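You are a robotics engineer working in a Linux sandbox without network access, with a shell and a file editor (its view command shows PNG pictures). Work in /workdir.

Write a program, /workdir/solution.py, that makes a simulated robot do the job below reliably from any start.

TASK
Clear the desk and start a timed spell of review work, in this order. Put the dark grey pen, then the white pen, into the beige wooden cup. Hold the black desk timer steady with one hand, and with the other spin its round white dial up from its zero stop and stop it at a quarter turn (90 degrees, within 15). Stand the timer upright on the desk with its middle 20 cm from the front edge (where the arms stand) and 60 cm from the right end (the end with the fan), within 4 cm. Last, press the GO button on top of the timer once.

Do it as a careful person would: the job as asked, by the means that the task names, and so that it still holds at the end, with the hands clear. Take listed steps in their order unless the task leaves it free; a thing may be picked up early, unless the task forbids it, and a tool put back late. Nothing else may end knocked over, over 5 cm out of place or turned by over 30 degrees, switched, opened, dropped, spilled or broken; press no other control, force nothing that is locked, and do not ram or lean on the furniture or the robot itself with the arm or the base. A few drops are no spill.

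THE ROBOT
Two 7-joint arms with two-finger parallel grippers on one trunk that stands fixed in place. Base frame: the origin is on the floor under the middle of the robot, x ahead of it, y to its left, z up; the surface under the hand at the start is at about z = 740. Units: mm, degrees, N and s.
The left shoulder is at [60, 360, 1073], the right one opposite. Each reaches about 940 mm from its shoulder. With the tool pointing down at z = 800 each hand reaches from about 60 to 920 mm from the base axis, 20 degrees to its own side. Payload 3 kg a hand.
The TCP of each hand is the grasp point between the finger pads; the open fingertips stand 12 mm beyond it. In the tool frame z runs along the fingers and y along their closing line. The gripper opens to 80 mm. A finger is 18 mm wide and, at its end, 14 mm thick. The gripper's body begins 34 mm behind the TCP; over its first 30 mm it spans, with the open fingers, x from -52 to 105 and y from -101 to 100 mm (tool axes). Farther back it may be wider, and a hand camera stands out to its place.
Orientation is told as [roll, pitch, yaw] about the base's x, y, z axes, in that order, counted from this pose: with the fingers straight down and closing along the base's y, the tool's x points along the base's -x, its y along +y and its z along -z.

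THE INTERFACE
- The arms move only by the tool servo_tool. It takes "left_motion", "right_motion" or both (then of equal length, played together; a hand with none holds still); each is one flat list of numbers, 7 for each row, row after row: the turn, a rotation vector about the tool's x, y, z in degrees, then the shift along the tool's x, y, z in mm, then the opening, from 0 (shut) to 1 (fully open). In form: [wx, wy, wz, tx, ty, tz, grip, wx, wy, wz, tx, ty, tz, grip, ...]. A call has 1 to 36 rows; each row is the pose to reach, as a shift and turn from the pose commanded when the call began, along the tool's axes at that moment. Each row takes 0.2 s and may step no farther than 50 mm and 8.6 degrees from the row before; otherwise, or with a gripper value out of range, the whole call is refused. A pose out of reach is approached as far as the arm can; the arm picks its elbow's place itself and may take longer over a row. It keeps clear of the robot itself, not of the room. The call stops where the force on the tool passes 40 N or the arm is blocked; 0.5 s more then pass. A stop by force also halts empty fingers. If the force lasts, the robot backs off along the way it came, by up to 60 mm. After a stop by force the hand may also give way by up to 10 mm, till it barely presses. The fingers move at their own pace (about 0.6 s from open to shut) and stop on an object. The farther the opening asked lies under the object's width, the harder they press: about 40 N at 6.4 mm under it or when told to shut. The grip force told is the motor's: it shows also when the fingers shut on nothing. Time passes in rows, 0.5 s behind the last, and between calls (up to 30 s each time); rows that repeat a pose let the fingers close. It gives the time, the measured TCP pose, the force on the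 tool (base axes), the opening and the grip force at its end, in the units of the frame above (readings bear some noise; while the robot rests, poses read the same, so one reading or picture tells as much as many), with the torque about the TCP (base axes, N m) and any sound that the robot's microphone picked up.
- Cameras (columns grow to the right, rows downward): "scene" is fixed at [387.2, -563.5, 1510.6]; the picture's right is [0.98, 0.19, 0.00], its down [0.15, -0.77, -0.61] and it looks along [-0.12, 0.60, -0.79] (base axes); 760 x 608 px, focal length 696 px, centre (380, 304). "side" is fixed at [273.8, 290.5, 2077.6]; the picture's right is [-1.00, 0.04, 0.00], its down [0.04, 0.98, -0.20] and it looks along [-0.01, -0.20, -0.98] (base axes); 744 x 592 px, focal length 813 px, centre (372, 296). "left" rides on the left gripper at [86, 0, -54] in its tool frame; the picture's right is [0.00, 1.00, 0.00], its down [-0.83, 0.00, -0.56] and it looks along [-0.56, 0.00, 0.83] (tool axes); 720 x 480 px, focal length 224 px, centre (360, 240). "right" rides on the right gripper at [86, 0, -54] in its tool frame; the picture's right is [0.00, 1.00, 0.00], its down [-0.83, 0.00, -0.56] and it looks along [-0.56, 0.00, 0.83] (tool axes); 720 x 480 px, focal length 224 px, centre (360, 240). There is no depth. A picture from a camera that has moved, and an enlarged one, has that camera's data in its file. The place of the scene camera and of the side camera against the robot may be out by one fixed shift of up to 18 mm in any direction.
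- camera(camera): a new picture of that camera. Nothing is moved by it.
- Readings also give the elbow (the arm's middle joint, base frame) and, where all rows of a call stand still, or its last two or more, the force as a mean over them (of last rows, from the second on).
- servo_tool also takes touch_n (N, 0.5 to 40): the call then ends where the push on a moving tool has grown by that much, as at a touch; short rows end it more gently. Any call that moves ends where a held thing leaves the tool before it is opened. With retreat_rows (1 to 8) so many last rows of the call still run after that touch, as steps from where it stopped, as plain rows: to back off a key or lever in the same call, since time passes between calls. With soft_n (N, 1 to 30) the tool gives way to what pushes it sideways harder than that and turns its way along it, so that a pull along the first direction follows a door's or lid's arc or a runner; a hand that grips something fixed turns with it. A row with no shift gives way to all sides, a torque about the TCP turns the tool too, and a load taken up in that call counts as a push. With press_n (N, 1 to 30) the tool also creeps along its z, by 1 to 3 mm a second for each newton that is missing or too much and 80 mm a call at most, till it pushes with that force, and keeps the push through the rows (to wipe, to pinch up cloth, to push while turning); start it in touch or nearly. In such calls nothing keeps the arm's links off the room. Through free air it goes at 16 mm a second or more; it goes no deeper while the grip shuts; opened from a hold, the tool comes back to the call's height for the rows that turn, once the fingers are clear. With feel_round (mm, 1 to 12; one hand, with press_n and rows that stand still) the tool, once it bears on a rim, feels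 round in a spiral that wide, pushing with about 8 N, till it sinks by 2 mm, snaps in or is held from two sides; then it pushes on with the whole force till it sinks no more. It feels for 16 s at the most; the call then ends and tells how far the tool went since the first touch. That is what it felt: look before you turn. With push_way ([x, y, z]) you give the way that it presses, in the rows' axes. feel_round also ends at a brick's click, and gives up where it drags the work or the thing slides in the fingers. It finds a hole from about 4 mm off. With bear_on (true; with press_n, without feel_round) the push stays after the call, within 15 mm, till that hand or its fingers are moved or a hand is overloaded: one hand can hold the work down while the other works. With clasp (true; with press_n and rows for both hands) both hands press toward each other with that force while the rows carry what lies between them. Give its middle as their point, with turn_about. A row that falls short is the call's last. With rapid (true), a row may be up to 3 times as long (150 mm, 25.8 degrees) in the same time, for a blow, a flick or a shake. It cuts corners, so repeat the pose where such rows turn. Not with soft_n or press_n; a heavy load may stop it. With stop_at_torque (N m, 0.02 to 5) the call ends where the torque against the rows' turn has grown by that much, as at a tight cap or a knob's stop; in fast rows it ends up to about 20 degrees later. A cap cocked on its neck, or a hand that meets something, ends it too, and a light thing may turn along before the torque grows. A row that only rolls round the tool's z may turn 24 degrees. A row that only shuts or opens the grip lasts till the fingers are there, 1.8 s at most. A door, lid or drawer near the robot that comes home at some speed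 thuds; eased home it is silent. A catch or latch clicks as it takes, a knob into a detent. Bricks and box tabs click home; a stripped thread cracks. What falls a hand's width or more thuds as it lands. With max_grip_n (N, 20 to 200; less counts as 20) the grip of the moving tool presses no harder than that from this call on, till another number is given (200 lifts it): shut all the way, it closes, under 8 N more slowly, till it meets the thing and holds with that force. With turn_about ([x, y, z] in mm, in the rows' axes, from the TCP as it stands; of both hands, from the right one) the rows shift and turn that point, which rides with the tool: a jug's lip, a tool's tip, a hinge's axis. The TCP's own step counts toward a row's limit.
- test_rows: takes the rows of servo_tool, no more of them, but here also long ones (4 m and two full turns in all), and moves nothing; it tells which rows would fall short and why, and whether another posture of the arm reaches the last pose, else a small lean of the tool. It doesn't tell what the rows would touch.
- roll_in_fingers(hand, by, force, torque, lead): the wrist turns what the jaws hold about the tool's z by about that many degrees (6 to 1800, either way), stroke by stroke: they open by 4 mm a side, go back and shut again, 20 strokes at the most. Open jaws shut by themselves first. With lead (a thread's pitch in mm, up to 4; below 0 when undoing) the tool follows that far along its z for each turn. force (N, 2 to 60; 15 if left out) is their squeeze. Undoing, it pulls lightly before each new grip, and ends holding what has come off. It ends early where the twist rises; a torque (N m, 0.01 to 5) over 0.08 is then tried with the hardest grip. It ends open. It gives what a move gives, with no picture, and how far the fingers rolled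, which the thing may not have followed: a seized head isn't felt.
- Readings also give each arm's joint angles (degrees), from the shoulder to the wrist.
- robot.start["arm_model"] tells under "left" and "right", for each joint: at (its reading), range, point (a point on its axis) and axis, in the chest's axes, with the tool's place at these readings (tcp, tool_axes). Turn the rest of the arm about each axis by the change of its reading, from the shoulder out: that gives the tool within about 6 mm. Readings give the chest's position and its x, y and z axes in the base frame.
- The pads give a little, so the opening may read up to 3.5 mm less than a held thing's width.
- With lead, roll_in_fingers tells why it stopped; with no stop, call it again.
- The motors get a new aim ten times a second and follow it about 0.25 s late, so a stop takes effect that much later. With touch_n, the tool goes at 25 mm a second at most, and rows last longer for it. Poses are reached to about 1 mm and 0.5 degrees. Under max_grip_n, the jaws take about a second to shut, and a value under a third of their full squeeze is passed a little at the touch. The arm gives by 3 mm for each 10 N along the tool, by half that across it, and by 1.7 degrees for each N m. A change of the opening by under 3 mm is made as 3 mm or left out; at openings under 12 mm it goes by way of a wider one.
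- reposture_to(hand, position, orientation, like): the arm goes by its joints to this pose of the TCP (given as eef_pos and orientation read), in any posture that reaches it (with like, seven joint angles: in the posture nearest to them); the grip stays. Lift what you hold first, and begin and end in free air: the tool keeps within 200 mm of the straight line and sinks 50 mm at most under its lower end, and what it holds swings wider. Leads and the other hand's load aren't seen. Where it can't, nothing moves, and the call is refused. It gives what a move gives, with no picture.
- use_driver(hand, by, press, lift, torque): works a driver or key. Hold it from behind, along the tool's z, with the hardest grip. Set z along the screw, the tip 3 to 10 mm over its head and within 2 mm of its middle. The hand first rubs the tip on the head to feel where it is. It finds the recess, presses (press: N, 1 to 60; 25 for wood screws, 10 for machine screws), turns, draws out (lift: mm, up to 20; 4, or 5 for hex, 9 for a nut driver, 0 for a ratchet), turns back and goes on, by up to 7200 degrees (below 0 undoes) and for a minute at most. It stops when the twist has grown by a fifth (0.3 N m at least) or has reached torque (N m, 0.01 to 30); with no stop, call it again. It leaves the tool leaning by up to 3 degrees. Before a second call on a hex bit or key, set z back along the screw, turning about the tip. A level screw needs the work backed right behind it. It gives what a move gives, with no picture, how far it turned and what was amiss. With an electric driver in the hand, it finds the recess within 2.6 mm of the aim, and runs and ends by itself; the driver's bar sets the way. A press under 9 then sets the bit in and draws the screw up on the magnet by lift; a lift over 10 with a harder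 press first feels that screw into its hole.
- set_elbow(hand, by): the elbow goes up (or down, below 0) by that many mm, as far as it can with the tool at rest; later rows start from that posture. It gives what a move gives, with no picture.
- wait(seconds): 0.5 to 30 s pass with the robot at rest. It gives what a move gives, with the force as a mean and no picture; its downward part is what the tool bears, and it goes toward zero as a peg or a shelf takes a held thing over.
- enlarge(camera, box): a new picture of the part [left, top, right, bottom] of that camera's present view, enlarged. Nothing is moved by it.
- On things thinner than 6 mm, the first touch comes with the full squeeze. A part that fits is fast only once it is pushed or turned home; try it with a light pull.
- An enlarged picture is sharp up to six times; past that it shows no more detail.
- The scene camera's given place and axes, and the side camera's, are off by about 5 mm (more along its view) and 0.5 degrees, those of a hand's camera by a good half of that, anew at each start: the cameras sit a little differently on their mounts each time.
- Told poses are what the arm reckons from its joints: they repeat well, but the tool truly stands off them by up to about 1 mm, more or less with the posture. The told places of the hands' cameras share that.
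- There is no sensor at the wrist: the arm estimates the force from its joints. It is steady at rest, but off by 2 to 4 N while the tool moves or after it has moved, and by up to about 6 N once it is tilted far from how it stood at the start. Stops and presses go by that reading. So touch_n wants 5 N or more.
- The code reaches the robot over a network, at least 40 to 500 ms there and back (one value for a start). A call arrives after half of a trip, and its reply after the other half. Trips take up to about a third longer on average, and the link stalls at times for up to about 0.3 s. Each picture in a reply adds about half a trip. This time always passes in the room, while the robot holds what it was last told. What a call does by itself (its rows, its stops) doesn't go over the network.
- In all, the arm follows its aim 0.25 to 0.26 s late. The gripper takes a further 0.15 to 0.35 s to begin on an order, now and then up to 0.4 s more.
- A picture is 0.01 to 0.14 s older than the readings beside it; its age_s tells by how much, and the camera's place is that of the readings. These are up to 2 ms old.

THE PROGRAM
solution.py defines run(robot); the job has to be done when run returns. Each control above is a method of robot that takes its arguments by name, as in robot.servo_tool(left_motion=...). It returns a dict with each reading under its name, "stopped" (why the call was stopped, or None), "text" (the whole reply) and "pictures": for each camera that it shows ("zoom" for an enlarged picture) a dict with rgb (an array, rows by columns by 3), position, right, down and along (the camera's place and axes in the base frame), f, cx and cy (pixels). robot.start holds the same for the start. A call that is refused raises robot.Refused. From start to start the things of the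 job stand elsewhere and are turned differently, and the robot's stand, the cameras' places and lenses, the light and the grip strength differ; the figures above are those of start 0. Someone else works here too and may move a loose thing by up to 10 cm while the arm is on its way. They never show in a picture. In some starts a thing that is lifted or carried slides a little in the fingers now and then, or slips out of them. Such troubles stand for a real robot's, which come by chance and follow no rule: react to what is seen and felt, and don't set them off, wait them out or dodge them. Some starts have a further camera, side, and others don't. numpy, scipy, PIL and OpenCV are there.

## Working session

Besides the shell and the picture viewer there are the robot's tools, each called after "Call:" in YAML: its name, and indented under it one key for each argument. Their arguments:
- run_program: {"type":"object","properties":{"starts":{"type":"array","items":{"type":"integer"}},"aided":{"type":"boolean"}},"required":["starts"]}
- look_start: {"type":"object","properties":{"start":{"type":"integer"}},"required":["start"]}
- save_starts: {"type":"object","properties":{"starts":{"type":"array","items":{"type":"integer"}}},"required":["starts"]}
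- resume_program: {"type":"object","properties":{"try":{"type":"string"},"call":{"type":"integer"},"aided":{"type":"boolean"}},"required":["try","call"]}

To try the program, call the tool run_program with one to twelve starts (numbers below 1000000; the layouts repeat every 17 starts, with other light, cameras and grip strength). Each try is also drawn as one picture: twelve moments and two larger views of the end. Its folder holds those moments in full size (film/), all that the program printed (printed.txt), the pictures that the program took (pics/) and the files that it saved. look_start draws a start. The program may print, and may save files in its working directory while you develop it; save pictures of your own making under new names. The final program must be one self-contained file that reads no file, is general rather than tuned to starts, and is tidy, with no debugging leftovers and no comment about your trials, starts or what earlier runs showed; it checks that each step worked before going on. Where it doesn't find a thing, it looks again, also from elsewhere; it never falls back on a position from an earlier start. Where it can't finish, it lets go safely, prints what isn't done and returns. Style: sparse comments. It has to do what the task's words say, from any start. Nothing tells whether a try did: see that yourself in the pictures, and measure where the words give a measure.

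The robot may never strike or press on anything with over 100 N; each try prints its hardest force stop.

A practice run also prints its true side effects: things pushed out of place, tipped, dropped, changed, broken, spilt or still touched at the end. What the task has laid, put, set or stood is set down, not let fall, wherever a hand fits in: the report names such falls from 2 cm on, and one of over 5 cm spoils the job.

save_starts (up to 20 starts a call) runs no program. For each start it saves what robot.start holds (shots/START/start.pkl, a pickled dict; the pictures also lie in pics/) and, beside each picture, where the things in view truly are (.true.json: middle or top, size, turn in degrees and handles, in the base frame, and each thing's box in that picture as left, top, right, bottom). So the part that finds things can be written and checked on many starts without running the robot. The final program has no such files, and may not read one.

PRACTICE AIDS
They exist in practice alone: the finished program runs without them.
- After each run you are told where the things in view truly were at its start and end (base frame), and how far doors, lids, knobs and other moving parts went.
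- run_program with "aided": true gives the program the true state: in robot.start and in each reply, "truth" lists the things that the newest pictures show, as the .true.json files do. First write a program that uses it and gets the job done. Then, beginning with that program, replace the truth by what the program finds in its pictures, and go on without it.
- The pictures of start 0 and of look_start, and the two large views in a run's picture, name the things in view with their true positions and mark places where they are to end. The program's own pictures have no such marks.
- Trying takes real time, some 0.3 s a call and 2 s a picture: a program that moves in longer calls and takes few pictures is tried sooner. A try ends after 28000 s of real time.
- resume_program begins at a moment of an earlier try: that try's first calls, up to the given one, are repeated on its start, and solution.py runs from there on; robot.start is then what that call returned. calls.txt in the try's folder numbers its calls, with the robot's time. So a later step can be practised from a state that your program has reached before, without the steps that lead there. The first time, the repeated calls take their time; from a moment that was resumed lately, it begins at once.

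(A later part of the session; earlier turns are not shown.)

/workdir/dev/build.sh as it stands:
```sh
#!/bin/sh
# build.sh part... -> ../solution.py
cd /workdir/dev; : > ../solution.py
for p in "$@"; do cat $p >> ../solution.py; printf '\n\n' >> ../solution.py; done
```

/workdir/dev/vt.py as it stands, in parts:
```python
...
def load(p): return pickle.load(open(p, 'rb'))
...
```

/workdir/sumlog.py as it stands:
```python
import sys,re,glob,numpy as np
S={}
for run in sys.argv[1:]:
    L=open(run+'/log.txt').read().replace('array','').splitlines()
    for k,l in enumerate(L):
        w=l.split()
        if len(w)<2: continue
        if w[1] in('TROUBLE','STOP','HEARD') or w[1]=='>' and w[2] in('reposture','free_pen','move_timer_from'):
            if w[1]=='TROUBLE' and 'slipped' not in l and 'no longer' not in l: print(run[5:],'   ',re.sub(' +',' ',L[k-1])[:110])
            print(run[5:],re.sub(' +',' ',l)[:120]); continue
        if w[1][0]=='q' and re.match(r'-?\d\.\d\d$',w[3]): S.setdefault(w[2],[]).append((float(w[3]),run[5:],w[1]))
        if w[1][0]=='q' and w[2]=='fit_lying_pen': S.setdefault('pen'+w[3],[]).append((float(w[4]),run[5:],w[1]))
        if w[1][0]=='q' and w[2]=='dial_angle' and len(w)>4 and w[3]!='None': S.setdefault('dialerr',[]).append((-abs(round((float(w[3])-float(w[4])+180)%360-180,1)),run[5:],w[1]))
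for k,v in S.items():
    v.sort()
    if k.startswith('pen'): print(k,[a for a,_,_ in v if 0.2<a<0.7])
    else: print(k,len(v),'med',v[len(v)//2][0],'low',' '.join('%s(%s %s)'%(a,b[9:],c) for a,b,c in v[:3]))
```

```bash
cd /workdir; grep -n -A14 "free_pen white" runs/017_start4/log.txt | cut -c1-200; echo; grep -n "STOP\|HEARD\|TROUBLE" runs/015_start4/log.txt | cut -c1-250; cat runs/015_start4/printed.txt | head -20; grep -i -n "stop" runs/015_start4/calls.txt | head -20; head -5 runs/015_start4/calls.txt | cut -c1-250
```

```text
46:102.9 > free_pen white pen
47-102.9 > move_timer_from 
48-102.9 > take_timer left  
49-114.8 q26 fit_timer 0.77 [4.9 0.4] [ 0.   0.   0.1 -0.4  2.3 -0.3]
50-116.6 q27 fit_timer 0.76 [0.2 0.1] [ 0.   0.   0.  -0.4  2.5 -0.3]
51-119.6 q28 fit_timer 0.59 [0.8 0.2] [ 0.   0.   0.3 -1.2  2.5 -0.3]
52-121.0 q29 fit_held_timer 0.72 [2.6 0.9] [-0.4  0.6 -0.1 -0.7  2.   0.8]
53-121.0 > carry left 
54-126.0 q30 fit_held_timer 0.74 [2.7 1. ] [-0.3  0.7 -0.  -0.8  2.   2.1]
55-126.0 > set_down_timer left
56-129.9 q31 fit_held_timer 0.71 [1.8 1.3] [-0.9  0.8 -0.3 -1.9  1.5  0.6]
57-134.2 > put_in_cup white pen
58-141.1 q33 find_timer 0.66 [434.5 151.3 740. ] -106 up 1.0 [ 0.   0.   0.4  0.5 -2.5 -0.3]
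59-141.1 q33 find_cup 0.54 [ 464.8 -346.8] [-3.2 -0.8]
60-141.1 q34 fit_lying_pen 122.0 0.52 [ 636.7 -572.6] 174 [-301.   446.6    0.    26. ]

Done.
1 2.2 s servo_tool
2 4.3 s servo_tool
3 4.4 s camera
4 4.6 s camera
5 7.5 s enlarge
```

```bash
cd /workdir; ls runs/015_start4 | grep -v "^q" ; cut -c1-170 runs/015_start4/log.txt | grep -v "fit_lying_pen\|find_clutter" | head -90
```

```text
calls.txt
film
film.png
log.txt
pics
printed.txt
solution.py
0.0 > put_in_cup dark grey pen
4.3 q1 camera_error [2.  1.3 0.6]
4.3 q2 camera_error [-0.3  0.5  2.9]
4.3 q2 find_desk (np.float64(288.0), np.float64(-700.0))
4.3 q2 find_timer 0.63 [537.6 -24.3 740. ] -107 up 1.0 [ 0.   0.   0.4  1.  -2.2 -0.3]
4.3 q2 find_cup 0.54 [ 464.9 -347.1] [-3.1 -1.1]
4.3 > take_pen dark grey pen left (24, 30) 
24.1 q8 fit_held_pen 0.56 [-0.   0.4 -0. ] [1.6 1.5 0.9]
26.4 > insert_pen left
26.4 q9 fit_held_pen 0.66 [-0.  -0.1 -0. ] [1.4 1.1 1.1]
34.4 q10 fit_held_pen 0.54 [0.  1.2 0. ] [0.7 2.  1.9]
38.3 q11 fit_cup 0.62 [5.1 0.5] [ 2.  -0.6]
41.5 q12 fit_cup 0.53 [5.3 0.4] [ 2.1 -0.7]
44.7 q13 fit_cup 0.34 [5.  0.2] [ 1.9 -0.9]
49.5 > look_into_cup dark grey pen
60.1 q14 fit_cup 0.41 [3.3 0.2] [ 0.2 -0.9]
60.1 q14 fit_pen_in_cup 0.35 [[0.0, 0.0, 6.0], [-21.0, -30.0, 136.0]]
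60.1 > put_in_cup white pen
65.8 q16 find_timer 0.65 [537.3 -24.3 740. ] -107 up 1.0 [ 0.   0.   0.5  1.1 -2.5 -0.3]
65.8 q16 find_cup 0.52 [ 464.7 -346.7] [-3.3 -0.7]
65.8 > take_pen white pen right (24, 30) 
85.4 q21 fit_held_pen 0.45 [0.9 0.  0.5] [ 0.8 -2.2  0.4]
87.7 > insert_pen right
87.7 q22 fit_held_pen 0.38 [ 0.  -0.2  0. ] [ 0.6 -2.3  0.6]
92.8 q23 fit_held_pen 0.51 [ 3.9 -0.2 -7.5] [ 1.9 -1.3 -2.2]
92.8 > insert_pen right
92.8 q24 fit_held_pen 0.52 [-0.   0.1 -0. ] [ 1.9 -1.  -2.2]
95.6 q25 fit_held_pen 0.55 [-0.   0.2 -0. ] [ 2.1 -1.3 -2.4]
99.6 q26 fit_cup 0.54 [4.7 2.6] [1.5 1.9]
102.6 q27 fit_cup 0.33 [4.1 2.4] [0.8 1.6]
105.8 q28 fit_cup 0.41 [4.7 2.4] [1.4 1.6]
110.4 > look_into_cup white pen
126.3 q29 fit_cup 0.39 [ 4.2 -2.5] [ 0.9 -3.3]
126.3 q29 fit_pen_in_cup 0.52 [[0.0, 15.0, 6.0], [-18.0, -32.0, 117.0]]
126.3 > tend_timer
137.5 q31 find_timer 0.65 [537.1 -24.2 740. ] -107 up 1.0 [ 0.   0.   0.6  1.1 -2.7 -0.3]
137.5 q31 find_cup 0.52 [ 464.7 -347.2] [-3.3 -1.2]
137.5 > take_timer left  
147.1 q32 fit_timer 0.71 [4.6 0.5] [ 0.   0.   0.1 -0.   1.8 -0.3]
148.9 q33 fit_timer 0.71 [0.5 0. ] [ 0.   0.   0.1 -0.5  1.7 -0.3]
151.9 q34 fit_timer 0.63 [0.3 0.1] [ 0.   0.   0.2 -0.8  1.7 -0.3]
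153.9 q35 fit_held_timer 0.71 [1.7 1.2] [-0.3  0.7 -0.1 -1.   1.4  0.4]
153.9 > carry left 
164.7 q36 fit_held_timer 0.63 [2.7 1.5] [ 1.3  0.9 -0.2 -2.8  2.2 -0.6]
164.7 > turn_dial left right 
170.8 q37 fit_held_timer 0.66 [2.6 1.3] [ 1.   0.9  0.2 -2.8  1.  -0.5]
177.1 q39 fit_dial 0.60 [ 1.2  0.3 -0.6] [ 0.4 -0.1 -0.4  1.6  0.9 -0.3]
177.1 q39 dial_angle -4.5 0.0
191.1 q40 fit_held_timer 0.67 [2.1 1. ] [ 1.1  0.7  0.3 -2.6  1.2 -0.2]
197.1 q42 fit_dial 0.57 [ 1.9  0.8 -0.9] [ 0.4 -0.1  0.1  1.9  1.5 -0.5]
197.1 q42 dial_angle 90.5 92.6
203.2 > carry left 
207.1 q43 fit_held_timer 0.81 [1.7 0.6] [ 0.6  0.6 -0.5 -2.4  0.6  1.1]
207.1 > set_down_timer left
210.7 q44 fit_held_timer 0.76 [2.1 0.8] [ 0.5  0.4 -0.4 -2.8  0.7  0.6]
214.7 > tend_timer
220.6 q46 find_timer 0.68 [ 486.2 -101.4  740. ] 41 up 1.0 [ 0.   0.   0.6 -3.   0.7 -0.3]
220.6 q46 find_cup 0.51 [ 464.8 -347.8] [-3.2 -1.8]
220.6 > look_at_dial
229.0 q47 fit_timer 0.71 [3.8 0.3] [ 0.   0.   0.3 -0.2 -1.8 -0.3]
229.0 q48 fit_dial 0.78 [-0.5  0.   0.1] [ 0.   0.   0.3 -0.7 -1.8 -0.2]
229.0 q48 dial_angle 94.5 92.6
229.0 > press_go
231.7 q49 fit_timer 0.64 [1.  0.3] [ 0.   0.   0.   0.6 -1.2 -0.3]
233.4 q50 fit_timer 0.63 [0.3 0.2] [ 0.   0.  -0.2  0.3 -1.3 -0.3]
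238.3 > tend_timer
245.2 q52 find_timer 0.67 [ 486.4 -100.9  740. ] 41 up 1.0 [ 0.   0.   0.8 -2.5  1.  -0.3]
245.2 q52 find_cup 0.51 [ 465.2 -347.3] [-2.8 -1.3]
```

```bash
cd /workdir/dev; sh build.sh a_head.py b_arm.py c_vision.py d_job.py z_log.py; python3 -c "import sys; sys.path.insert(0,'/workdir'); import solution"; rm -f log.txt; sed -n 60,100p ../runs/015_start4/calls.txt | tr '\n' ';'; diff <(sed -n '/^def pen_grip/,/^def run/p' ../runs/015_start4/solution.py) <(sed -n '/^def pen_grip/,/^def run/p' ../solution.py) | head -150
```

```text
60 102.7 s camera;61 105.8 s servo_tool;62 105.9 s camera;63 107.0 s servo_tool;64 108.8 s servo_tool;65 110.4 s servo_tool;66 115.3 s servo_tool;67 118.0 s servo_tool;68 123.3 s servo_tool;69 126.3 s servo_tool;70 126.4 s enlarge;71 131.3 s servo_tool;72 133.9 s servo_tool;73 137.5 s servo_tool;74 137.6 s camera;75 137.8 s camera;76 143.3 s servo_tool;77 147.1 s servo_tool;78 147.2 s camera;79 148.9 s servo_tool;80 149.1 s camera;81 151.9 s servo_tool;82 152.1 s camera;83 153.9 s servo_tool;84 154.0 s camera;85 163.1 s servo_tool;86 164.7 s servo_tool;87 164.8 s camera;88 170.8 s servo_tool;89 170.9 s camera;90 173.6 s servo_tool;91 173.7 s enlarge;92 177.1 s servo_tool;93 177.3 s enlarge;94 178.8 s servo_tool;95 181.0 s servo_tool;96 182.2 s servo_tool;97 188.0 s servo_tool;98 189.3 s servo_tool;99 191.1 s servo_tool;100 191.2 s camera;9,12d8
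< def pen_ends(pen, T):
<     return apply(T, np.outer([-0.5, 0.5], [pen.length, 0, 0]))
< 
< 
31a28,32
> def button_touch(yaw, side):
>     """Tool pose, in the timer's frame, with a corner of the shut fingers on the button, which is narrower than they."""
>     return pose(BUTTON, frame(-UP, heading(yaw))) @ spin('y', 16) @ spin('x', 14 * side) @ shift(8, -12 * side, -12)
> 
> 
157c158
<             if all(best[pen][0] > pen.least_score + 0.22 for pen in pens):
---
>             if all(best[pen][0] > pen.least_score + 0.12 for pen in pens):
250c251
<         if score < pen.least_score or np.linalg.norm(lying[:3, 3] - self.lying[pen][:3, 3]) > 1.3 * reach[3]:
---
>         if score < 0.8 * pen.least_score or np.linalg.norm(lying[:3, 3] - self.lying[pen][:3, 3]) > 1.3 * reach[3]:
568,570c569,571
<         arm, path = self.visit([[shift(0, 0, z) @ self.timer @ pose(BUTTON + 12 * UP, frame(-UP, heading(yaw))) for z in (60, 0)]
<                                 for yaw in (0, 30, 150, 180, 210, 330, 60, 120, 240, 300)], 0, 'timer')
<         grip = np.linalg.inv(self.timer) @ path[-1]
---
>         arm, path = self.visit([[shift(0, 0, z) @ self.timer @ button_touch(yaw, side) for z in (60, 0)]
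>                                 for yaw in range(0, 360, 30) for side in (1, -1)], 0, 'timer')
>         touch = np.linalg.inv(self.timer) @ path[-1]
572c573
<         arm.go(shift(0, 0, 14) @ self.timer @ grip, mm=20)
---
>         arm.go(shift(0, 0, 14) @ self.timer @ touch, mm=20)
574c575,576
<         arm.follow([shift(0, 0, 10) @ self.timer @ grip, shift(0, 0, -8) @ self.timer @ grip], mm=2, touch_n=10)
---
>         self.readings.pop('heard', None)
>         arm.follow([shift(0, 0, z) @ self.timer @ touch for z in (10, -9)], mm=2, touch_n=10)
```

Call:
run_program:
  starts: [4,13,14,15,16]
  aided: true

```text
start 4: the program ran to its end; ended at 249 s after 130 calls; force stops 0; side effects: none; picture: runs/018_start4/film.png
truly, at the start (base frame, mm): pen middle [401.0, 390.0, 744.0], turned 96.0 degrees; wooden pen cup middle [468.0, -346.0, 782.0], turned -132.0 degrees; pen middle [384.0, -97.0, 745.0], turned 148.0 degrees; desk timer middle [540.0, -24.0, 782.0], turned -107.0 degrees; timer dial middle [522.0, 11.0, 784.0], turned to 0.0 degrees (shut 0.0, open 300.0); desk front strip top [420.0, 200.0, 740.0], turned -90.0 degrees; timer start button middle [531.0, -53.0, 823.0], slid to -0.0 (shut 0.0, open 2.0); right arrow key middle [724.0, 210.0, 746.0], slid to -0.0 (shut 0.0, open 1.0); up arrow key middle [741.0, 233.0, 747.0], slid to -0.0 (shut 0.0, open 1.0); right shift key middle [743.0, 211.0, 747.0], slid to -0.0 (shut 0.0, open 1.0); note sheet middle [702.0, 319.0, 749.0], its own corners [[685.0, 211.0, 743.0], [803.0, 276.0, 752.0], [719.0, 427.0, 752.0], [602.0, 361.0, 741.0]], 100% lying open; mouse back button middle [766.0, 129.0, 767.0], slid to -0.0 (shut 0.0, open 1.0); booklet middle [693.0, 332.0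, 747.0], its own corners [[689.0, 206.0, 743.0], [696.0, 210.0, 745.0], [584.0, 388.0, 740.0], [578.0, 384.0, 740.0]], 52% lying open; enter key middle [762.0, 218.0, 748.0], slid to -0.0 (shut 0.0, open 1.0); quote key middle [759.0, 244.0, 748.0], slid to -0.0 (shut 0.0, open 1.0); mouse forward button middle [781.0, 132.0, 767.0], slid to -0.0 (shut 0.0, open 1.0)
truly, at the end (base frame, mm): pen middle [456.0, -358.0, 811.0], turned 57.0 degrees; wooden pen cup middle [468.0, -346.0, 782.0], turned -132.0 degrees; pen middle [465.0, -364.0, 806.0], turned -137.0 degrees; desk timer middle [488.0, -98.0, 782.0], turned 40.0 degrees; timer dial middle [485.0, -138.0, 784.0], turned to 91.1 degrees (shut 0.0, open 300.0); desk front strip top [420.0, 200.0, 740.0], turned -90.0 degrees; timer start button middle [511.0, -79.0, 823.0], slid to -0.0 (shut 0.0, open 2.0)
truly, parts that move: timer dial turns from 0 (shut) to 300 (open) degrees: 0 at the start, 0 to 91.1 on the way, 91.1 at the end; timer start button slides from 0 (shut) to 2 (open) mm: -0 at the start, -0 to 1.3 on the way, -0 at the end; right arrow key slides from 0 (shut) to 1 (open) mm: -0 at the start, -0 to -0 on the way, -0 at the end; up arrow key slides from 0 (shut) to 1 (open) mm: -0 at the start, -0 to -0 on the way, -0 at the end; right shift key slides from 0 (shut) to 1 (open) mm: -0 at the start, -0 to -0 on the way, -0 at the end; mouse back button slides from 0 (shut) to 1 (open) mm: -0 at the start, -0 to -0 on the way, -0 at the end; enter key slides from 0 (shut) to 1 (open) mm: -0 at the start, -0 to -0 on the way, -0 at the end; quote key slides from 0 (shut) to 1 (open) mm: -0 at the start, -0 to -0 on the way, -0 at the end
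Done.

start 13: the program ran to its end; ended at 339 s after 195 calls; force stops 0; side effects: none; picture: runs/018_start13/film.png
truly, at the start (base frame, mm): pen middle [536.0, 389.0, 744.0], turned -74.0 degrees; wooden pen cup middle [400.0, -156.0, 782.0], turned 7.0 degrees; pen middle [405.0, 27.0, 745.0], turned 22.0 degrees; desk timer middle [576.0, 47.0, 782.0], turned -109.0 degrees; timer dial middle [559.0, 82.0, 784.0], turned to 0.0 degrees (shut 0.0, open 300.0); desk front strip top [470.0, 300.0, 740.0], turned -90.0 degrees; timer start button middle [566.0, 19.0, 823.0], slid to -0.0 (shut 0.0, open 2.0); rubber stamp middle [720.0, -330.0, 779.0], turned -85.0 degrees; ink pad middle [854.0, -330.0, 746.0], turned -90.0 degrees
truly, at the end (base frame, mm): pen middle [382.0, -156.0, 812.0], turned 3.0 degrees; wooden pen cup middle [400.0, -156.0, 782.0], turned 7.0 degrees; pen middle [400.0, -145.0, 807.0], turned -137.0 degrees; desk timer middle [544.0, -2.0, 782.0], turned 40.0 degrees; timer dial middle [540.0, -42.0, 784.0], turned to 93.1 degrees (shut 0.0, open 300.0); desk front strip top [470.0, 300.0, 740.0], turned -90.0 degrees; timer start button middle [567.0, 17.0, 823.0], slid to -0.0 (shut 0.0, open 2.0)
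truly, parts that move: timer dial turns from 0 (shut) to 300 (open) degrees: 0 at the start, 0 to 93.1 on the way, 93.1 at the end; timer start button slides from 0 (shut) to 2 (open) mm: -0 at the start, -0 to 1.3 on the way, -0 at the end; control key slides from 0 (shut) to 1 (open) mm: -0 at the start, -0 to -0 on the way, -0 at the end; left shift key slides from 0 (shut) to 1 (open) mm: -0 at the start, -0 to -0 on the way, -0 at the end; right arrow key slides from 0 (shut) to 1 (open) mm: -0 at the start, -0 to -0 on the way, -0 at the end; letter d key slides from 0 (shut) to 1 (open) mm: -0 at the start, -0 to -0 on the way, -0 at the end; letter s key slides from 0 (shut) to 1 (open) mm: -0 at the start, -0 to -0 on the way, -0 at the end; up arrow key slides from 0 (shut) to 1 (open) mm: -0 at the start, -0 to -0 on the way, -0 at the end
Setback: the white pen is not in the cup.
Setback: the timer is not where it was.
Done.

start 14: the program ran to its end; ended at 357 s after 163 calls; force stops 0; side effects: none; picture: runs/018_start14/film.png
truly, at the start (base frame, mm): pen middle [460.0, 408.0, 744.0], turned 172.0 degrees; wooden pen cup middle [281.0, -118.0, 782.0], turned -47.0 degrees; pen middle [376.0, 4.0, 745.0], turned -28.0 degrees; desk timer middle [439.0, 232.0, 782.0], turned -64.0 degrees; timer dial middle [401.0, 245.0, 784.0], turned to 0.0 degrees (shut 0.0, open 300.0); desk front strip top [370.0, 300.0, 740.0], turned -90.0 degrees; timer start button middle [452.0, 205.0, 823.0], slid to -0.0 (shut 0.0, open 2.0); right mouse button middle [760.0, 189.0, 763.0], slid to -0.0 (shut 0.0, open 1.0); left mouse button middle [755.0, 210.0, 771.0], slid to -0.0 (shut 0.0, open 1.0); computer mouse middle [725.0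, 206.0, 758.0], turned -77.0 degrees; mug middle [849.0, 60.0, 778.0], turned -115.0 degrees; scroll wheel middle [763.0, 198.0, 762.0], turned to 0.0 degrees (shut 0.0, open 360.0); highlighter middle [805.0, -90.0, 749.0], turned -75.0 degrees; note sheet middle [652.0, 419.0, 749.0], its own corners [[635.0, 311.0, 743.0], [752.0, 376.0, 752.0], [669.0, 527.0, 752.0], [552.0, 461.0, 741.0]], 100% lying open; booklet middle [643.0, 432.0, 747.0], its own corners [[639.0, 306.0, 743.0], [646.0, 310.0, 745.0], [534.0, 488.0, 740.0], [528.0, 484.0, 740.0]], 52% lying open; right arrow key middle [674.0, 310.0, 746.0], slid to -0.0 (shut 0.0, open 1.0)
truly, at the end (base frame, mm): pen middle [264.0, -121.0, 811.0], turned -11.0 degrees; wooden pen cup middle [281.0, -118.0, 782.0], turned -47.0 degrees; pen middle [266.0, -109.0, 805.0], turned -173.0 degrees; desk timer middle [439.0, 4.0, 782.0], turned 20.0 degrees; timer dial middle [422.0, -32.0, 784.0], turned to 88.9 degrees (shut 0.0, open 300.0); desk front strip top [370.0, 300.0, 740.0], turned -90.0 degrees; timer start button middle [467.0, 14.0, 823.0], slid to -0.0 (shut 0.0, open 2.0)
truly, parts that move: timer dial turns from 0 (shut) to 300 (open) degrees: 0 at the start, 0 to 89 on the way, 88.9 at the end; timer start button slides from 0 (shut) to 2 (open) mm: -0 at the start, -0 to 1.4 on the way, -0 at the end; right mouse button slides from 0 (shut) to 1 (open) mm: -0 at the start, -0 to -0 on the way, -0 at the end; left mouse button slides from 0 (shut) to 1 (open) mm: -0 at the start, -0 to -0 on the way, -0 at the end; scroll wheel turns from 0 (shut) to 360 (open) degrees: 0 at the start, 0 to 0 on the way, 0 at the end; right arrow key slides from 0 (shut) to 1 (open) mm: -0 at the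 start, -0 to -0 on the way, -0 at the end; up arrow key slides from 0 (shut) to 1 (open) mm: -0 at the start, -0 to -0 on the way, -0 at the end; right shift key slides from 0 (shut) to 1 (open) mm: -0 at the start, -0 to -0 on the way, -0 at the end
Setback: it slipped out of the fingers.
Setback: the timer is not where it was.
Done.

start 15: the program ran to its end; ended at 306 s after 159 calls; force stops 0; side effects: none; picture: runs/018_start15/film.png
truly, at the start (base frame, mm): pen middle [433.0, 192.0, 744.0], turned 141.0 degrees; wooden pen cup middle [520.0, -307.0, 782.0], turned 102.0 degrees; pen middle [591.0, 23.0, 745.0], turned -75.0 degrees; desk timer middle [497.0, -47.0, 782.0], turned -53.0 degrees; timer dial middle [458.0, -41.0, 784.0], turned to 0.0 degrees (shut 0.0, open 300.0); desk front strip top [470.0, 300.0, 740.0], turned -90.0 degrees; timer start button middle [515.0, -71.0, 823.0], slid to -0.0 (shut 0.0, open 2.0); rubber stamp middle [720.0, -330.0, 779.0], turned -85.0 degrees; left mouse button middle [855.0, 210.0, 771.0], slid to -0.0 (shut 0.0, open 1.0); computer mouse middle [825.0, 206.0, 758.0], turned -77.0 degrees; right mouse button middle [860.0, 189.0, 763.0], slid to -0.0 (shut 0.0, open 1.0); right arrow key middle [774.0, 310.0, 746.0], slid to -0.0 (shut 0.0, open 1.0); right shift key middle [793.0, 312.0, 747.0], slid to -0.0 (shut 0.0, open 1.0); enter key middle [812.0, 318.0, 748.0], slid to -0.0 (shut 0.0, open 1.0); up arrow key middle [791.0, 333.0, 747.0], slid to -0.0 (shut 0.0, open 1.0); hash key middle [831.0, 313.0, 749.0], slid to -0.0 (shut 0.0, open 1.0)
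truly, at the end (base frame, mm): pen middle [526.0, -291.0, 811.0], turned -106.0 degrees; wooden pen cup middle [520.0, -307.0, 782.0], turned 102.0 degrees; pen middle [515.0, -293.0, 805.0], turned -105.0 degrees; desk timer middle [540.0, 1.0, 782.0], turned 40.0 degrees; timer dial middle [537.0, -38.0, 784.0], turned to 88.8 degrees (shut 0.0, open 300.0); desk front strip top [470.0, 300.0, 740.0], turned -90.0 degrees; timer start button middle [563.0, 20.0, 823.0], slid to -0.0 (shut 0.0, open 2.0)
truly, parts that move: timer dial turns from 0 (shut) to 300 (open) degrees: 0 at the start, 0 to 88.8 on the way, 88.8 at the end; timer start button slides from 0 (shut) to 2 (open) mm: -0 at the start, -0 to 1.2 on the way, -0 at the end; left mouse button slides from 0 (shut) to 1 (open) mm: -0 at the start, -0 to -0 on the way, -0 at the end; right mouse button slides from 0 (shut) to 1 (open) mm: -0 at the start, -0 to -0 on the way, -0 at the end; right arrow key slides from 0 (shut) to 1 (open) mm: -0 at the start, -0 to -0 on the way, -0 at the end; right shift key slides from 0 (shut) to 1 (open) mm: -0 at the start, -0 to -0 on the way, -0 at the end; enter key slides from 0 (shut) to 1 (open) mm: -0 at the start, -0 to -0 on the way, -0 at the end; up arrow key slides from 0 (shut) to 1 (open) mm: -0 at the start, -0 to -0 on the way, -0 at the end
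Setback: the timer is not where it was.
Done.

start 16: the program ran to its end; ended at 342 s after 201 calls; force stops 0; side effects: none; picture: runs/018_start16/film.png
truly, at the start (base frame, mm): pen middle [388.0, 433.0, 744.0], turned 110.0 degrees; wooden pen cup middle [381.0, -61.0, 782.0], turned -23.0 degrees; pen middle [505.0, -318.0, 745.0], turned -44.0 degrees; desk timer middle [541.0, 1.0, 782.0], turned 56.0 degrees; timer dial middle [548.0, -38.0, 784.0], turned to 0.0 degrees (shut 0.0, open 300.0); desk front strip top [470.0, 250.0, 740.0], turned -90.0 degrees; timer start button middle [558.0, 26.0, 823.0], slid to -0.0 (shut 0.0, open 2.0); rubber stamp middle [720.0, -380.0, 779.0], turned -85.0 degrees; right arrow key middle [774.0, 260.0, 746.0], slid to -0.0 (shut 0.0, open 1.0); right shift key middle [793.0, 261.0, 747.0], slid to -0.0 (shut 0.0, open 1.0); up arrow key middle [791.0, 283.0, 747.0], slid to -0.0 (shut 0.0, open 1.0); note sheet middle [752.0, 369.0, 749.0], its own corners [[735.0, 261.0, 743.0], [853.0, 326.0, 752.0], [769.0, 476.0, 752.0], [652.0, 411.0, 741.0]], 100% lying open; booklet middle [743.0, 382.0, 747.0], its own corners [[739.0, 256.0, 743.0], [746.0, 260.0, 745.0], [634.0, 438.0, 740.0], [628.0, 434.0, 740.0]], 52% lying open; enter key middle [812.0, 268.0, 748.0], slid to -0.0 (shut 0.0, open 1.0); quote key middle [809.0, 294.0, 748.0], slid to -0.0 (shut 0.0, open 1.0); hash key middle [831.0, 263.0, 749.0], slid to -0.0 (shut 0.0, open 1.0)
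truly, at the end (base frame, mm): pen middle [372.0, -56.0, 805.0], turned 128.0 degrees; wooden pen cup middle [381.0, -61.0, 782.0], turned -23.0 degrees; pen middle [376.0, -44.0, 806.0], turned 144.0 degrees; desk timer middle [535.0, -48.0, 782.0], turned 20.0 degrees; timer dial middle [518.0, -84.0, 784.0], turned to 88.1 degrees (shut 0.0, open 300.0); desk front strip top [470.0, 250.0, 740.0], turned -90.0 degrees; timer start button middle [564.0, -38.0, 823.0], slid to -0.0 (shut 0.0, open 2.0)
truly, parts that move: timer dial turns from 0 (shut) to 300 (open) degrees: 0 at the start, 0 to 88.1 on the way, 88.1 at the end; timer start button slides from 0 (shut) to 2 (open) mm: -0 at the start, -0 to 1.3 on the way, -0 at the end; right arrow key slides from 0 (shut) to 1 (open) mm: -0 at the start, -0 to -0 on the way, -0 at the end; right shift key slides from 0 (shut) to 1 (open) mm: -0 at the start, -0 to -0 on the way, -0 at the end; up arrow key slides from 0 (shut) to 1 (open) mm: -0 at the start, -0 to -0 on the way, -0 at the end; enter key slides from 0 (shut) to 1 (open) mm: -0 at the start, -0 to -0 on the way, -0 at the end; quote key slides from 0 (shut) to 1 (open) mm: -0 at the start, -0 to -0 on the way, -0 at the end; hash key slides from 0 (shut) to 1 (open) mm: -0 at the start, -0 to -0 on the way, -0 at the end
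Setback: it slipped out of the fingers.
Setback: it slipped out of the fingers.
Setback: it slipped out of the fingers.
Done.
```

```bash
cd /workdir; python3 sumlog.py runs/018_* | cut -c1-260; echo; grep -n -B22 -A26 "not in the cup" runs/018_start13/log.txt | cut -c1-180
```

```text
018_start13     147.4 q35 fit_pen_in_cup 0.09 [[15.0, 0.0, 6.0], [-17.0, 30.0, 120.0]]
018_start13 147.4 TROUBLE look_into_cup the white pen is not in the cup [([ 340.8, 720.1, 1139.4]), ([ 450.5, -207.6, 936.2])] [26.5
018_start13     270.9 q64 fit_timer 0.20 [24. 3.] [ 0. 0. 0.7 56.1 0.9 -0.3]
018_start13 270.9 TROUBLE press_go the timer is not where it was [([ 339.6, 719.3, 1141.5]), ([566.3, 27.6, 900.4])] [79.8, 0.0] [([
018_start13 327.5 HEARD click 10
018_start14 30.0 STOP servo_tool stopped in row 5 (left hand): the held thing left the tool; the comman None [([492.4, 402.8, 817.4]
018_start14 32.6 TROUBLE take_pen it slipped out of the fingers [([492.4, 402.8, 817.4]), ([ 339.5, -720.1, 1139. ])] [0.0, 79.9] [(
018_start14 35.0 TROUBLE lay_pen_down the pen is no longer in the fingers [([492.4, 402.7, 817.5]), ([ 339.3, -720.1, 1139.1])] [0.0
018_start14     218.1 q39 fit_timer 0.03 [14.7 8.8] [ 0. 0. 6.6 37.4 -37.4 -0.3]
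018_start14 218.1 TROUBLE take_timer the timer is not where it was [([452.8, 201.7, 841.6]), ([ 340.5, -720.4, 1140.4])] [75.6, 79.9
018_start14 342.1 HEARD click 10
018_start15 137.2 > reposture right 
018_start15     232.8 q43 fit_timer 0.12 [ 5.7 10.7] [ 0. 0. 6.9 4.8 -50.2 -0.3]
018_start15 232.8 TROUBLE look_at_dial the timer is not where it was [([ 338.2, 720.2, 1139.5]), ([598.2, -22.2, 878.1])] [79.9, 79.
018_start15 293.0 HEARD click 10
018_start16 26.9 STOP servo_tool stopped in row 6 (left hand): the held thing left the tool; the comman None [([461.4, 331.5, 886.2]
018_start16 26.9 HEARD thud None
018_start16 29.4 TROUBLE insert_pen it slipped out of the fingers [([461.4, 331.5, 886.2]), ([ 340. , -719.9, 1139.6])] [0.0, 80.1] 
018_start16 31.1 TROUBLE lay_pen_down the pen is no longer in the fingers [([461.4, 331.4, 886.3]), ([ 339.9, -719.8, 1139.6])] [0.0
018_start16 62.6 STOP servo_tool stopped in row 5 (left hand): the held thing left the tool; the comman None [([414.9, 357.4, 832.2]
018_start16 64.5 TROUBLE take_pen it slipped out of the fingers [([414.9, 357.4, 832.2]), ([ 339.8, -719.7, 1138.7])] [0.0, 80.1] [(
018_start16 66.2 TROUBLE lay_pen_down the pen is no longer in the fingers [([414.9, 357.4, 832.3]), ([ 339.5, -719.9, 1138.8])] [0.0
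018_start16 98.5 STOP servo_tool stopped in row 21 (left hand): the held thing left the tool; the comma None [([481.3, 179.6, 916. ]
018_start16 104.1 TROUBLE insert_pen it slipped out of the fingers [([481.3, 179.6, 916. ]), ([ 340.5, -720.2, 1140. ])] [0.0, 80.1]
018_start16 105.7 TROUBLE lay_pen_down the pen is no longer in the fingers [([481.4, 179.8, 915.9]), ([ 340.6, -720.1, 1140. ])] [0.
018_start16 232.7 > reposture right 
018_start16 329.8 HEARD click 10
018_start4 236.6 HEARD click 10
find_timer 36 med 0.68 low 0.49(14 q41) 0.51(14 q9) 0.52(14 q2)
find_cup 36 med 0.52 low 0.41(14 q56) 0.42(14 q62) 0.43(14 q37)
pen135.0 [0.27, 0.4, 0.4, 0.48, 0.53, 0.53, 0.55, 0.56, 0.58, 0.59, 0.59, 0.6, 0.61, 0.61, 0.62, 0.65, 0.66, 0.68, 0.69, 0.69, 0.69, 0.69, 0.69]
pen122.0 [0.24, 0.25, 0.25, 0.27, 0.28, 0.28, 0.29, 0.29, 0.29, 0.3, 0.36, 0.36, 0.36, 0.37, 0.39, 0.39, 0.4, 0.43, 0.43, 0.48, 0.53, 0.59]
fit_held_pen 44 med 0.54 low 0.31(14 q16) 0.36(16 q16) 0.38(16 q49)
fit_cup 43 med 0.39 low 0.27(13 q13) 0.27(14 q19) 0.27(16 q52)
fit_pen_in_cup 11 med 0.33 low 0.09(13 q35) 0.15(13 q44) 0.17(15 q25)
fit_timer 41 med 0.7 low 0.03(14 q39) 0.12(15 q43) 0.2(13 q64)
fit_held_timer 36 med 0.76 low 0.64(4 q40) 0.65(14 q50) 0.67(4 q36)
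fit_dial 16 med 0.66 low 0.43(13 q57) 0.54(13 q63) 0.58(13 q54)
dialerr 16 med -1.9 low -6.0(13 q54) -3.6(14 q52) -3.4(13 q63)

34-77.8 q19 fit_lying_pen 122.0 0.93 [406.   24.8] 22 [ 0.1 -2.4  0.   0.3]
35-79.4 q20 fit_lying_pen 122.0 0.91 [406.3  24.8] 22 [ 0.4 -2.5  0.   0.1]
36-85.3 q21 fit_held_pen 0.55 [-1.3  1.5 -0.8] [-1.1  2.5 -0.6]
37-87.5 > insert_pen left
38-87.5 q22 fit_held_pen 0.40 [0.  0.5 0. ] [-0.6  2.7 -0.3]
39-91.9 q23 fit_held_pen 0.51 [ 3.1 -0.1 -5.8] [-0.4  2.1 -2.7]
40-91.9 > insert_pen left
41-91.9 q24 fit_held_pen 0.53 [-0.  -0.2 -0. ] [-0.4  1.9 -2.7]
42-95.7 q25 fit_held_pen 0.48 [0.  0.4 0. ] [-0.3  2.2 -3.1]
43-99.4 q26 fit_cup 0.45 [-0.5 -0.2] [ 0.1 -2.3]
44-102.2 q27 fit_cup 0.38 [1.  0.9] [ 1.5 -1.2]
45-115.6 q29 find_timer 0.54 [577.2  46.1 740. ] -111 up 1.0 [ 0.   0.  -1.4  0.4  1.4 -0.3]
46-115.6 q29 find_cup 0.51 [ 401.1 -157.7] [ 1.1 -1.7]
47-115.6 > insert_pen left
48-115.6 q30 fit_held_pen 0.49 [-0.  -2.1 -0. ] [-0.5 -0.6 -3.2]
49-124.0 q31 fit_held_pen 0.47 [0.  2.2 0. ] [ 0.1  1.7 -3.2]
50-127.8 q32 fit_cup 0.39 [-3.5 -1.4] [-2.5 -3.1]
51-130.7 q33 fit_cup 0.39 [0.5 0.4] [ 1.6 -1.3]
52-133.7 q34 fit_cup 0.33 [-1.1 -1.3] [ 0. -3.]
53-138.3 > look_into_cup white pen
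54-147.4 q35 fit_cup 0.44 [-2.5  2.3] [-1.5  0.6]
55-147.4 q35 fit_pen_in_cup 0.09 [[15.0, 0.0, 6.0], [-17.0, 30.0, 120.0]]
56:147.4 TROUBLE look_into_cup the white pen is not in the cup [array([ 340.8,  720.1, 1139.4]), array([ 450.5, -207.6,  936.2])] [26.5, 80.0] [array([-36., -19., -15., 128.,  -5.,
57-147.4 > let_go
58-152.1 > put_in_cup white pen
59-157.9 q37 find_timer 0.54 [576.4  46.3 740. ] -109 up 1.0 [ 0.   0.  -0.1  0.5  0.7 -0.3]
60-157.9 q37 find_cup 0.47 [ 401.1 -157.9] [ 1.1 -1.9]
61-157.9 q38 fit_lying_pen 122.0 0.28 [ 690.9 -457.5] 174 [-321.7  280.7  -62.   -48.9]
62-157.9 q39 fit_lying_pen 122.0 0.16 [ 765.3 -305.9] -175 
63-157.9 q40 fit_lying_pen 122.0 0.48 [689.2 516.7] 33 [601.6 399.4 -62.  -10.2]
64-157.9 q41 fit_lying_pen 122.0 0.25 [ 752.7 -369.4] 6 
65-157.9 q42 fit_lying_pen 122.0 0.05 [ 746.7 -119.7] 177 
66-157.9 q43 fit_lying_pen 122.0 0.06 [709.4 -32.5] 171 
67-157.9 q43 find_clutter 260
68-157.9 > look_into_cup white pen
69-168.2 q44 fit_cup 0.41 [-2.5  2.3] [-1.5  0.4]
70-168.2 q44 fit_pen_in_cup 0.15 [[15.0, 0.0, 6.0], [-17.0, 30.0, 120.0]]
71-168.2 > tend_timer
72-173.9 q46 find_timer 0.55 [576.2  46.4 740. ] -109 up 1.0 [ 0.   0.  -0.1  0.5  0.4 -0.3]
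73-173.9 q46 find_cup 0.48 [ 400.9 -158.4] [ 0.9 -2.4]
74-173.9 q46 find_clutter 262
75-173.9 > take_timer left  
76-184.1 q47 fit_timer 0.81 [1.2 0.3] [ 0.   0.   0.3  1.5  1.1 -0.3]
77-185.8 q48 fit_timer 0.76 [0.2 0. ] [ 0.   0.   0.2  1.2  1.1 -0.3]
78-188.7 q49 fit_timer 0.64 [0.6 0.2] [ 0.   0.   0.   0.7  0.9 -0.3]
79-190.6 q50 fit_held_timer 0.76 [1.4 1.6] [ 1.3  0.1 -0.2  1.2  3.2  0.5]
80-190.6 > carry left 
81-201.6 q51 fit_held_timer 0.72 [2.7 1.9] [ 1.3  0.6  0.2 -2.   2.7  0.3]
82-201.6 > turn_dial left right 
```

```bash
cd /workdir; cat dev/vt.py; cat dev/rv.sh; ls runs/018_start13/q0{35,44}* runs/018_start15/q025* runs/017_start4/q046*; python3 - <<'E'
import pickle, numpy as np, glob
from PIL import Image
fs=[glob.glob(p)[0] for p in ('runs/018_start13/q035*','runs/018_start13/q044*','runs/018_start15/q025*','runs/017_start4/q046*')]
ims=[pickle.load(open(f,'rb'))['rgb'][:,120:600] for f in fs]
Image.fromarray(np.vstack([np.hstack(ims[:2]),np.hstack(ims[2:])])).save('v/incup.png')
E
```

```text
# offline harness
import pickle, glob, sys, time, types, os
np.set_printoptions(precision=1, suppress=True, linewidth=170)
sys.path.insert(0, '/workdir'); from mont import mont
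def load(p): return pickle.load(open(p, 'rb'))
RUNS = sorted(r for r in glob.glob('/workdir/runs/*') if glob.glob(r + '/p*_survey.pkl'))
def files(run, name): return sorted(glob.glob(f'{run}/p*_{name}.pkl'))
CAL = {}
def fake(d, run=None):
    white, err = CAL.get((run, d['side']), (np.median(d['rgb'][130:250, 250:470].reshape(-1, 3), axis=0), np.zeros(3)))
    return View(d, types.SimpleNamespace(tool=d['tool'], gap=d['gap'], white=white, camera_error=err))
def calibrate(run):
    for f in files(run, 'survey')[:2]:
        d = load(f); CAL.pop((run, d['side']), None)
        CAL[run, d['side']] = np.median(d['rgb'][130:250, 250:470].reshape(-1, 3), axis=0), camera_error(fake(d))
def true_timer(K):
    t = K['desk timer']; c = np.array(t['centre'])
    z = -unit(K['timer start button']['axis']); y = unit(K['timer dial']['axis'])
    return pose(c - z * 41.7, frame(z, np.cross(y, z)))
def draw(view, im, outline, T, col=(255, 0, 0), k=1, o=(0, 0)):
    p, n = outline(apply(np.linalg.inv(T), view.place))
    for u in (view.project(apply(T, p)) + 0.5 - o) * k:
        if abs(u).max() < 5000: cv2.circle(im, (int(u[0]), int(u[1])), 1, col, -1)
def true_pen(K,pen):
    t=K['pen%d'%pen.length]; return np.array(t['centre']),heading(t['yaw']),t['foot_top_z'][1]<755
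def pen_err(c,a,tc,ta): return np.array([(c-tc)@ta,(c-tc)@np.cross(UP,ta),(bearing(a)-bearing(ta)+90)%180-90])
def Q(run, n): 
    d = load(glob.glob(f'/workdir/runs/{run}/q{n:03d}_*.pkl')[0]); return d, qview(d)
def qview(d):
    return View(d, types.SimpleNamespace(tool=d['tool'], gap=d['gap'], white=d['white'] if d['white'] is not None else np.median(d['rgb'][130:250, 250:470], axis=(0, 1)), camera_error=d['error']))
#!/bin/sh
cd /workdir/dev; cat a_head.py b_arm.py c_vision.py d_job.py vt.py $1 > /tmp/rv_$$.py; shift; OMP_NUM_THREADS=1 OPENBLAS_NUM_THREADS=1 python3 /tmp/rv_$$.py "$@" 2>&1 | sed 's/array//g; s/np.float64//g; s/np.float32//g'
runs/017_start4/q046_look_into_cup.pkl
runs/018_start13/q035_look_into_cup.pkl
runs/018_start13/q044_look_into_cup.pkl
runs/018_start15/q025_look_into_cup.pkl
```

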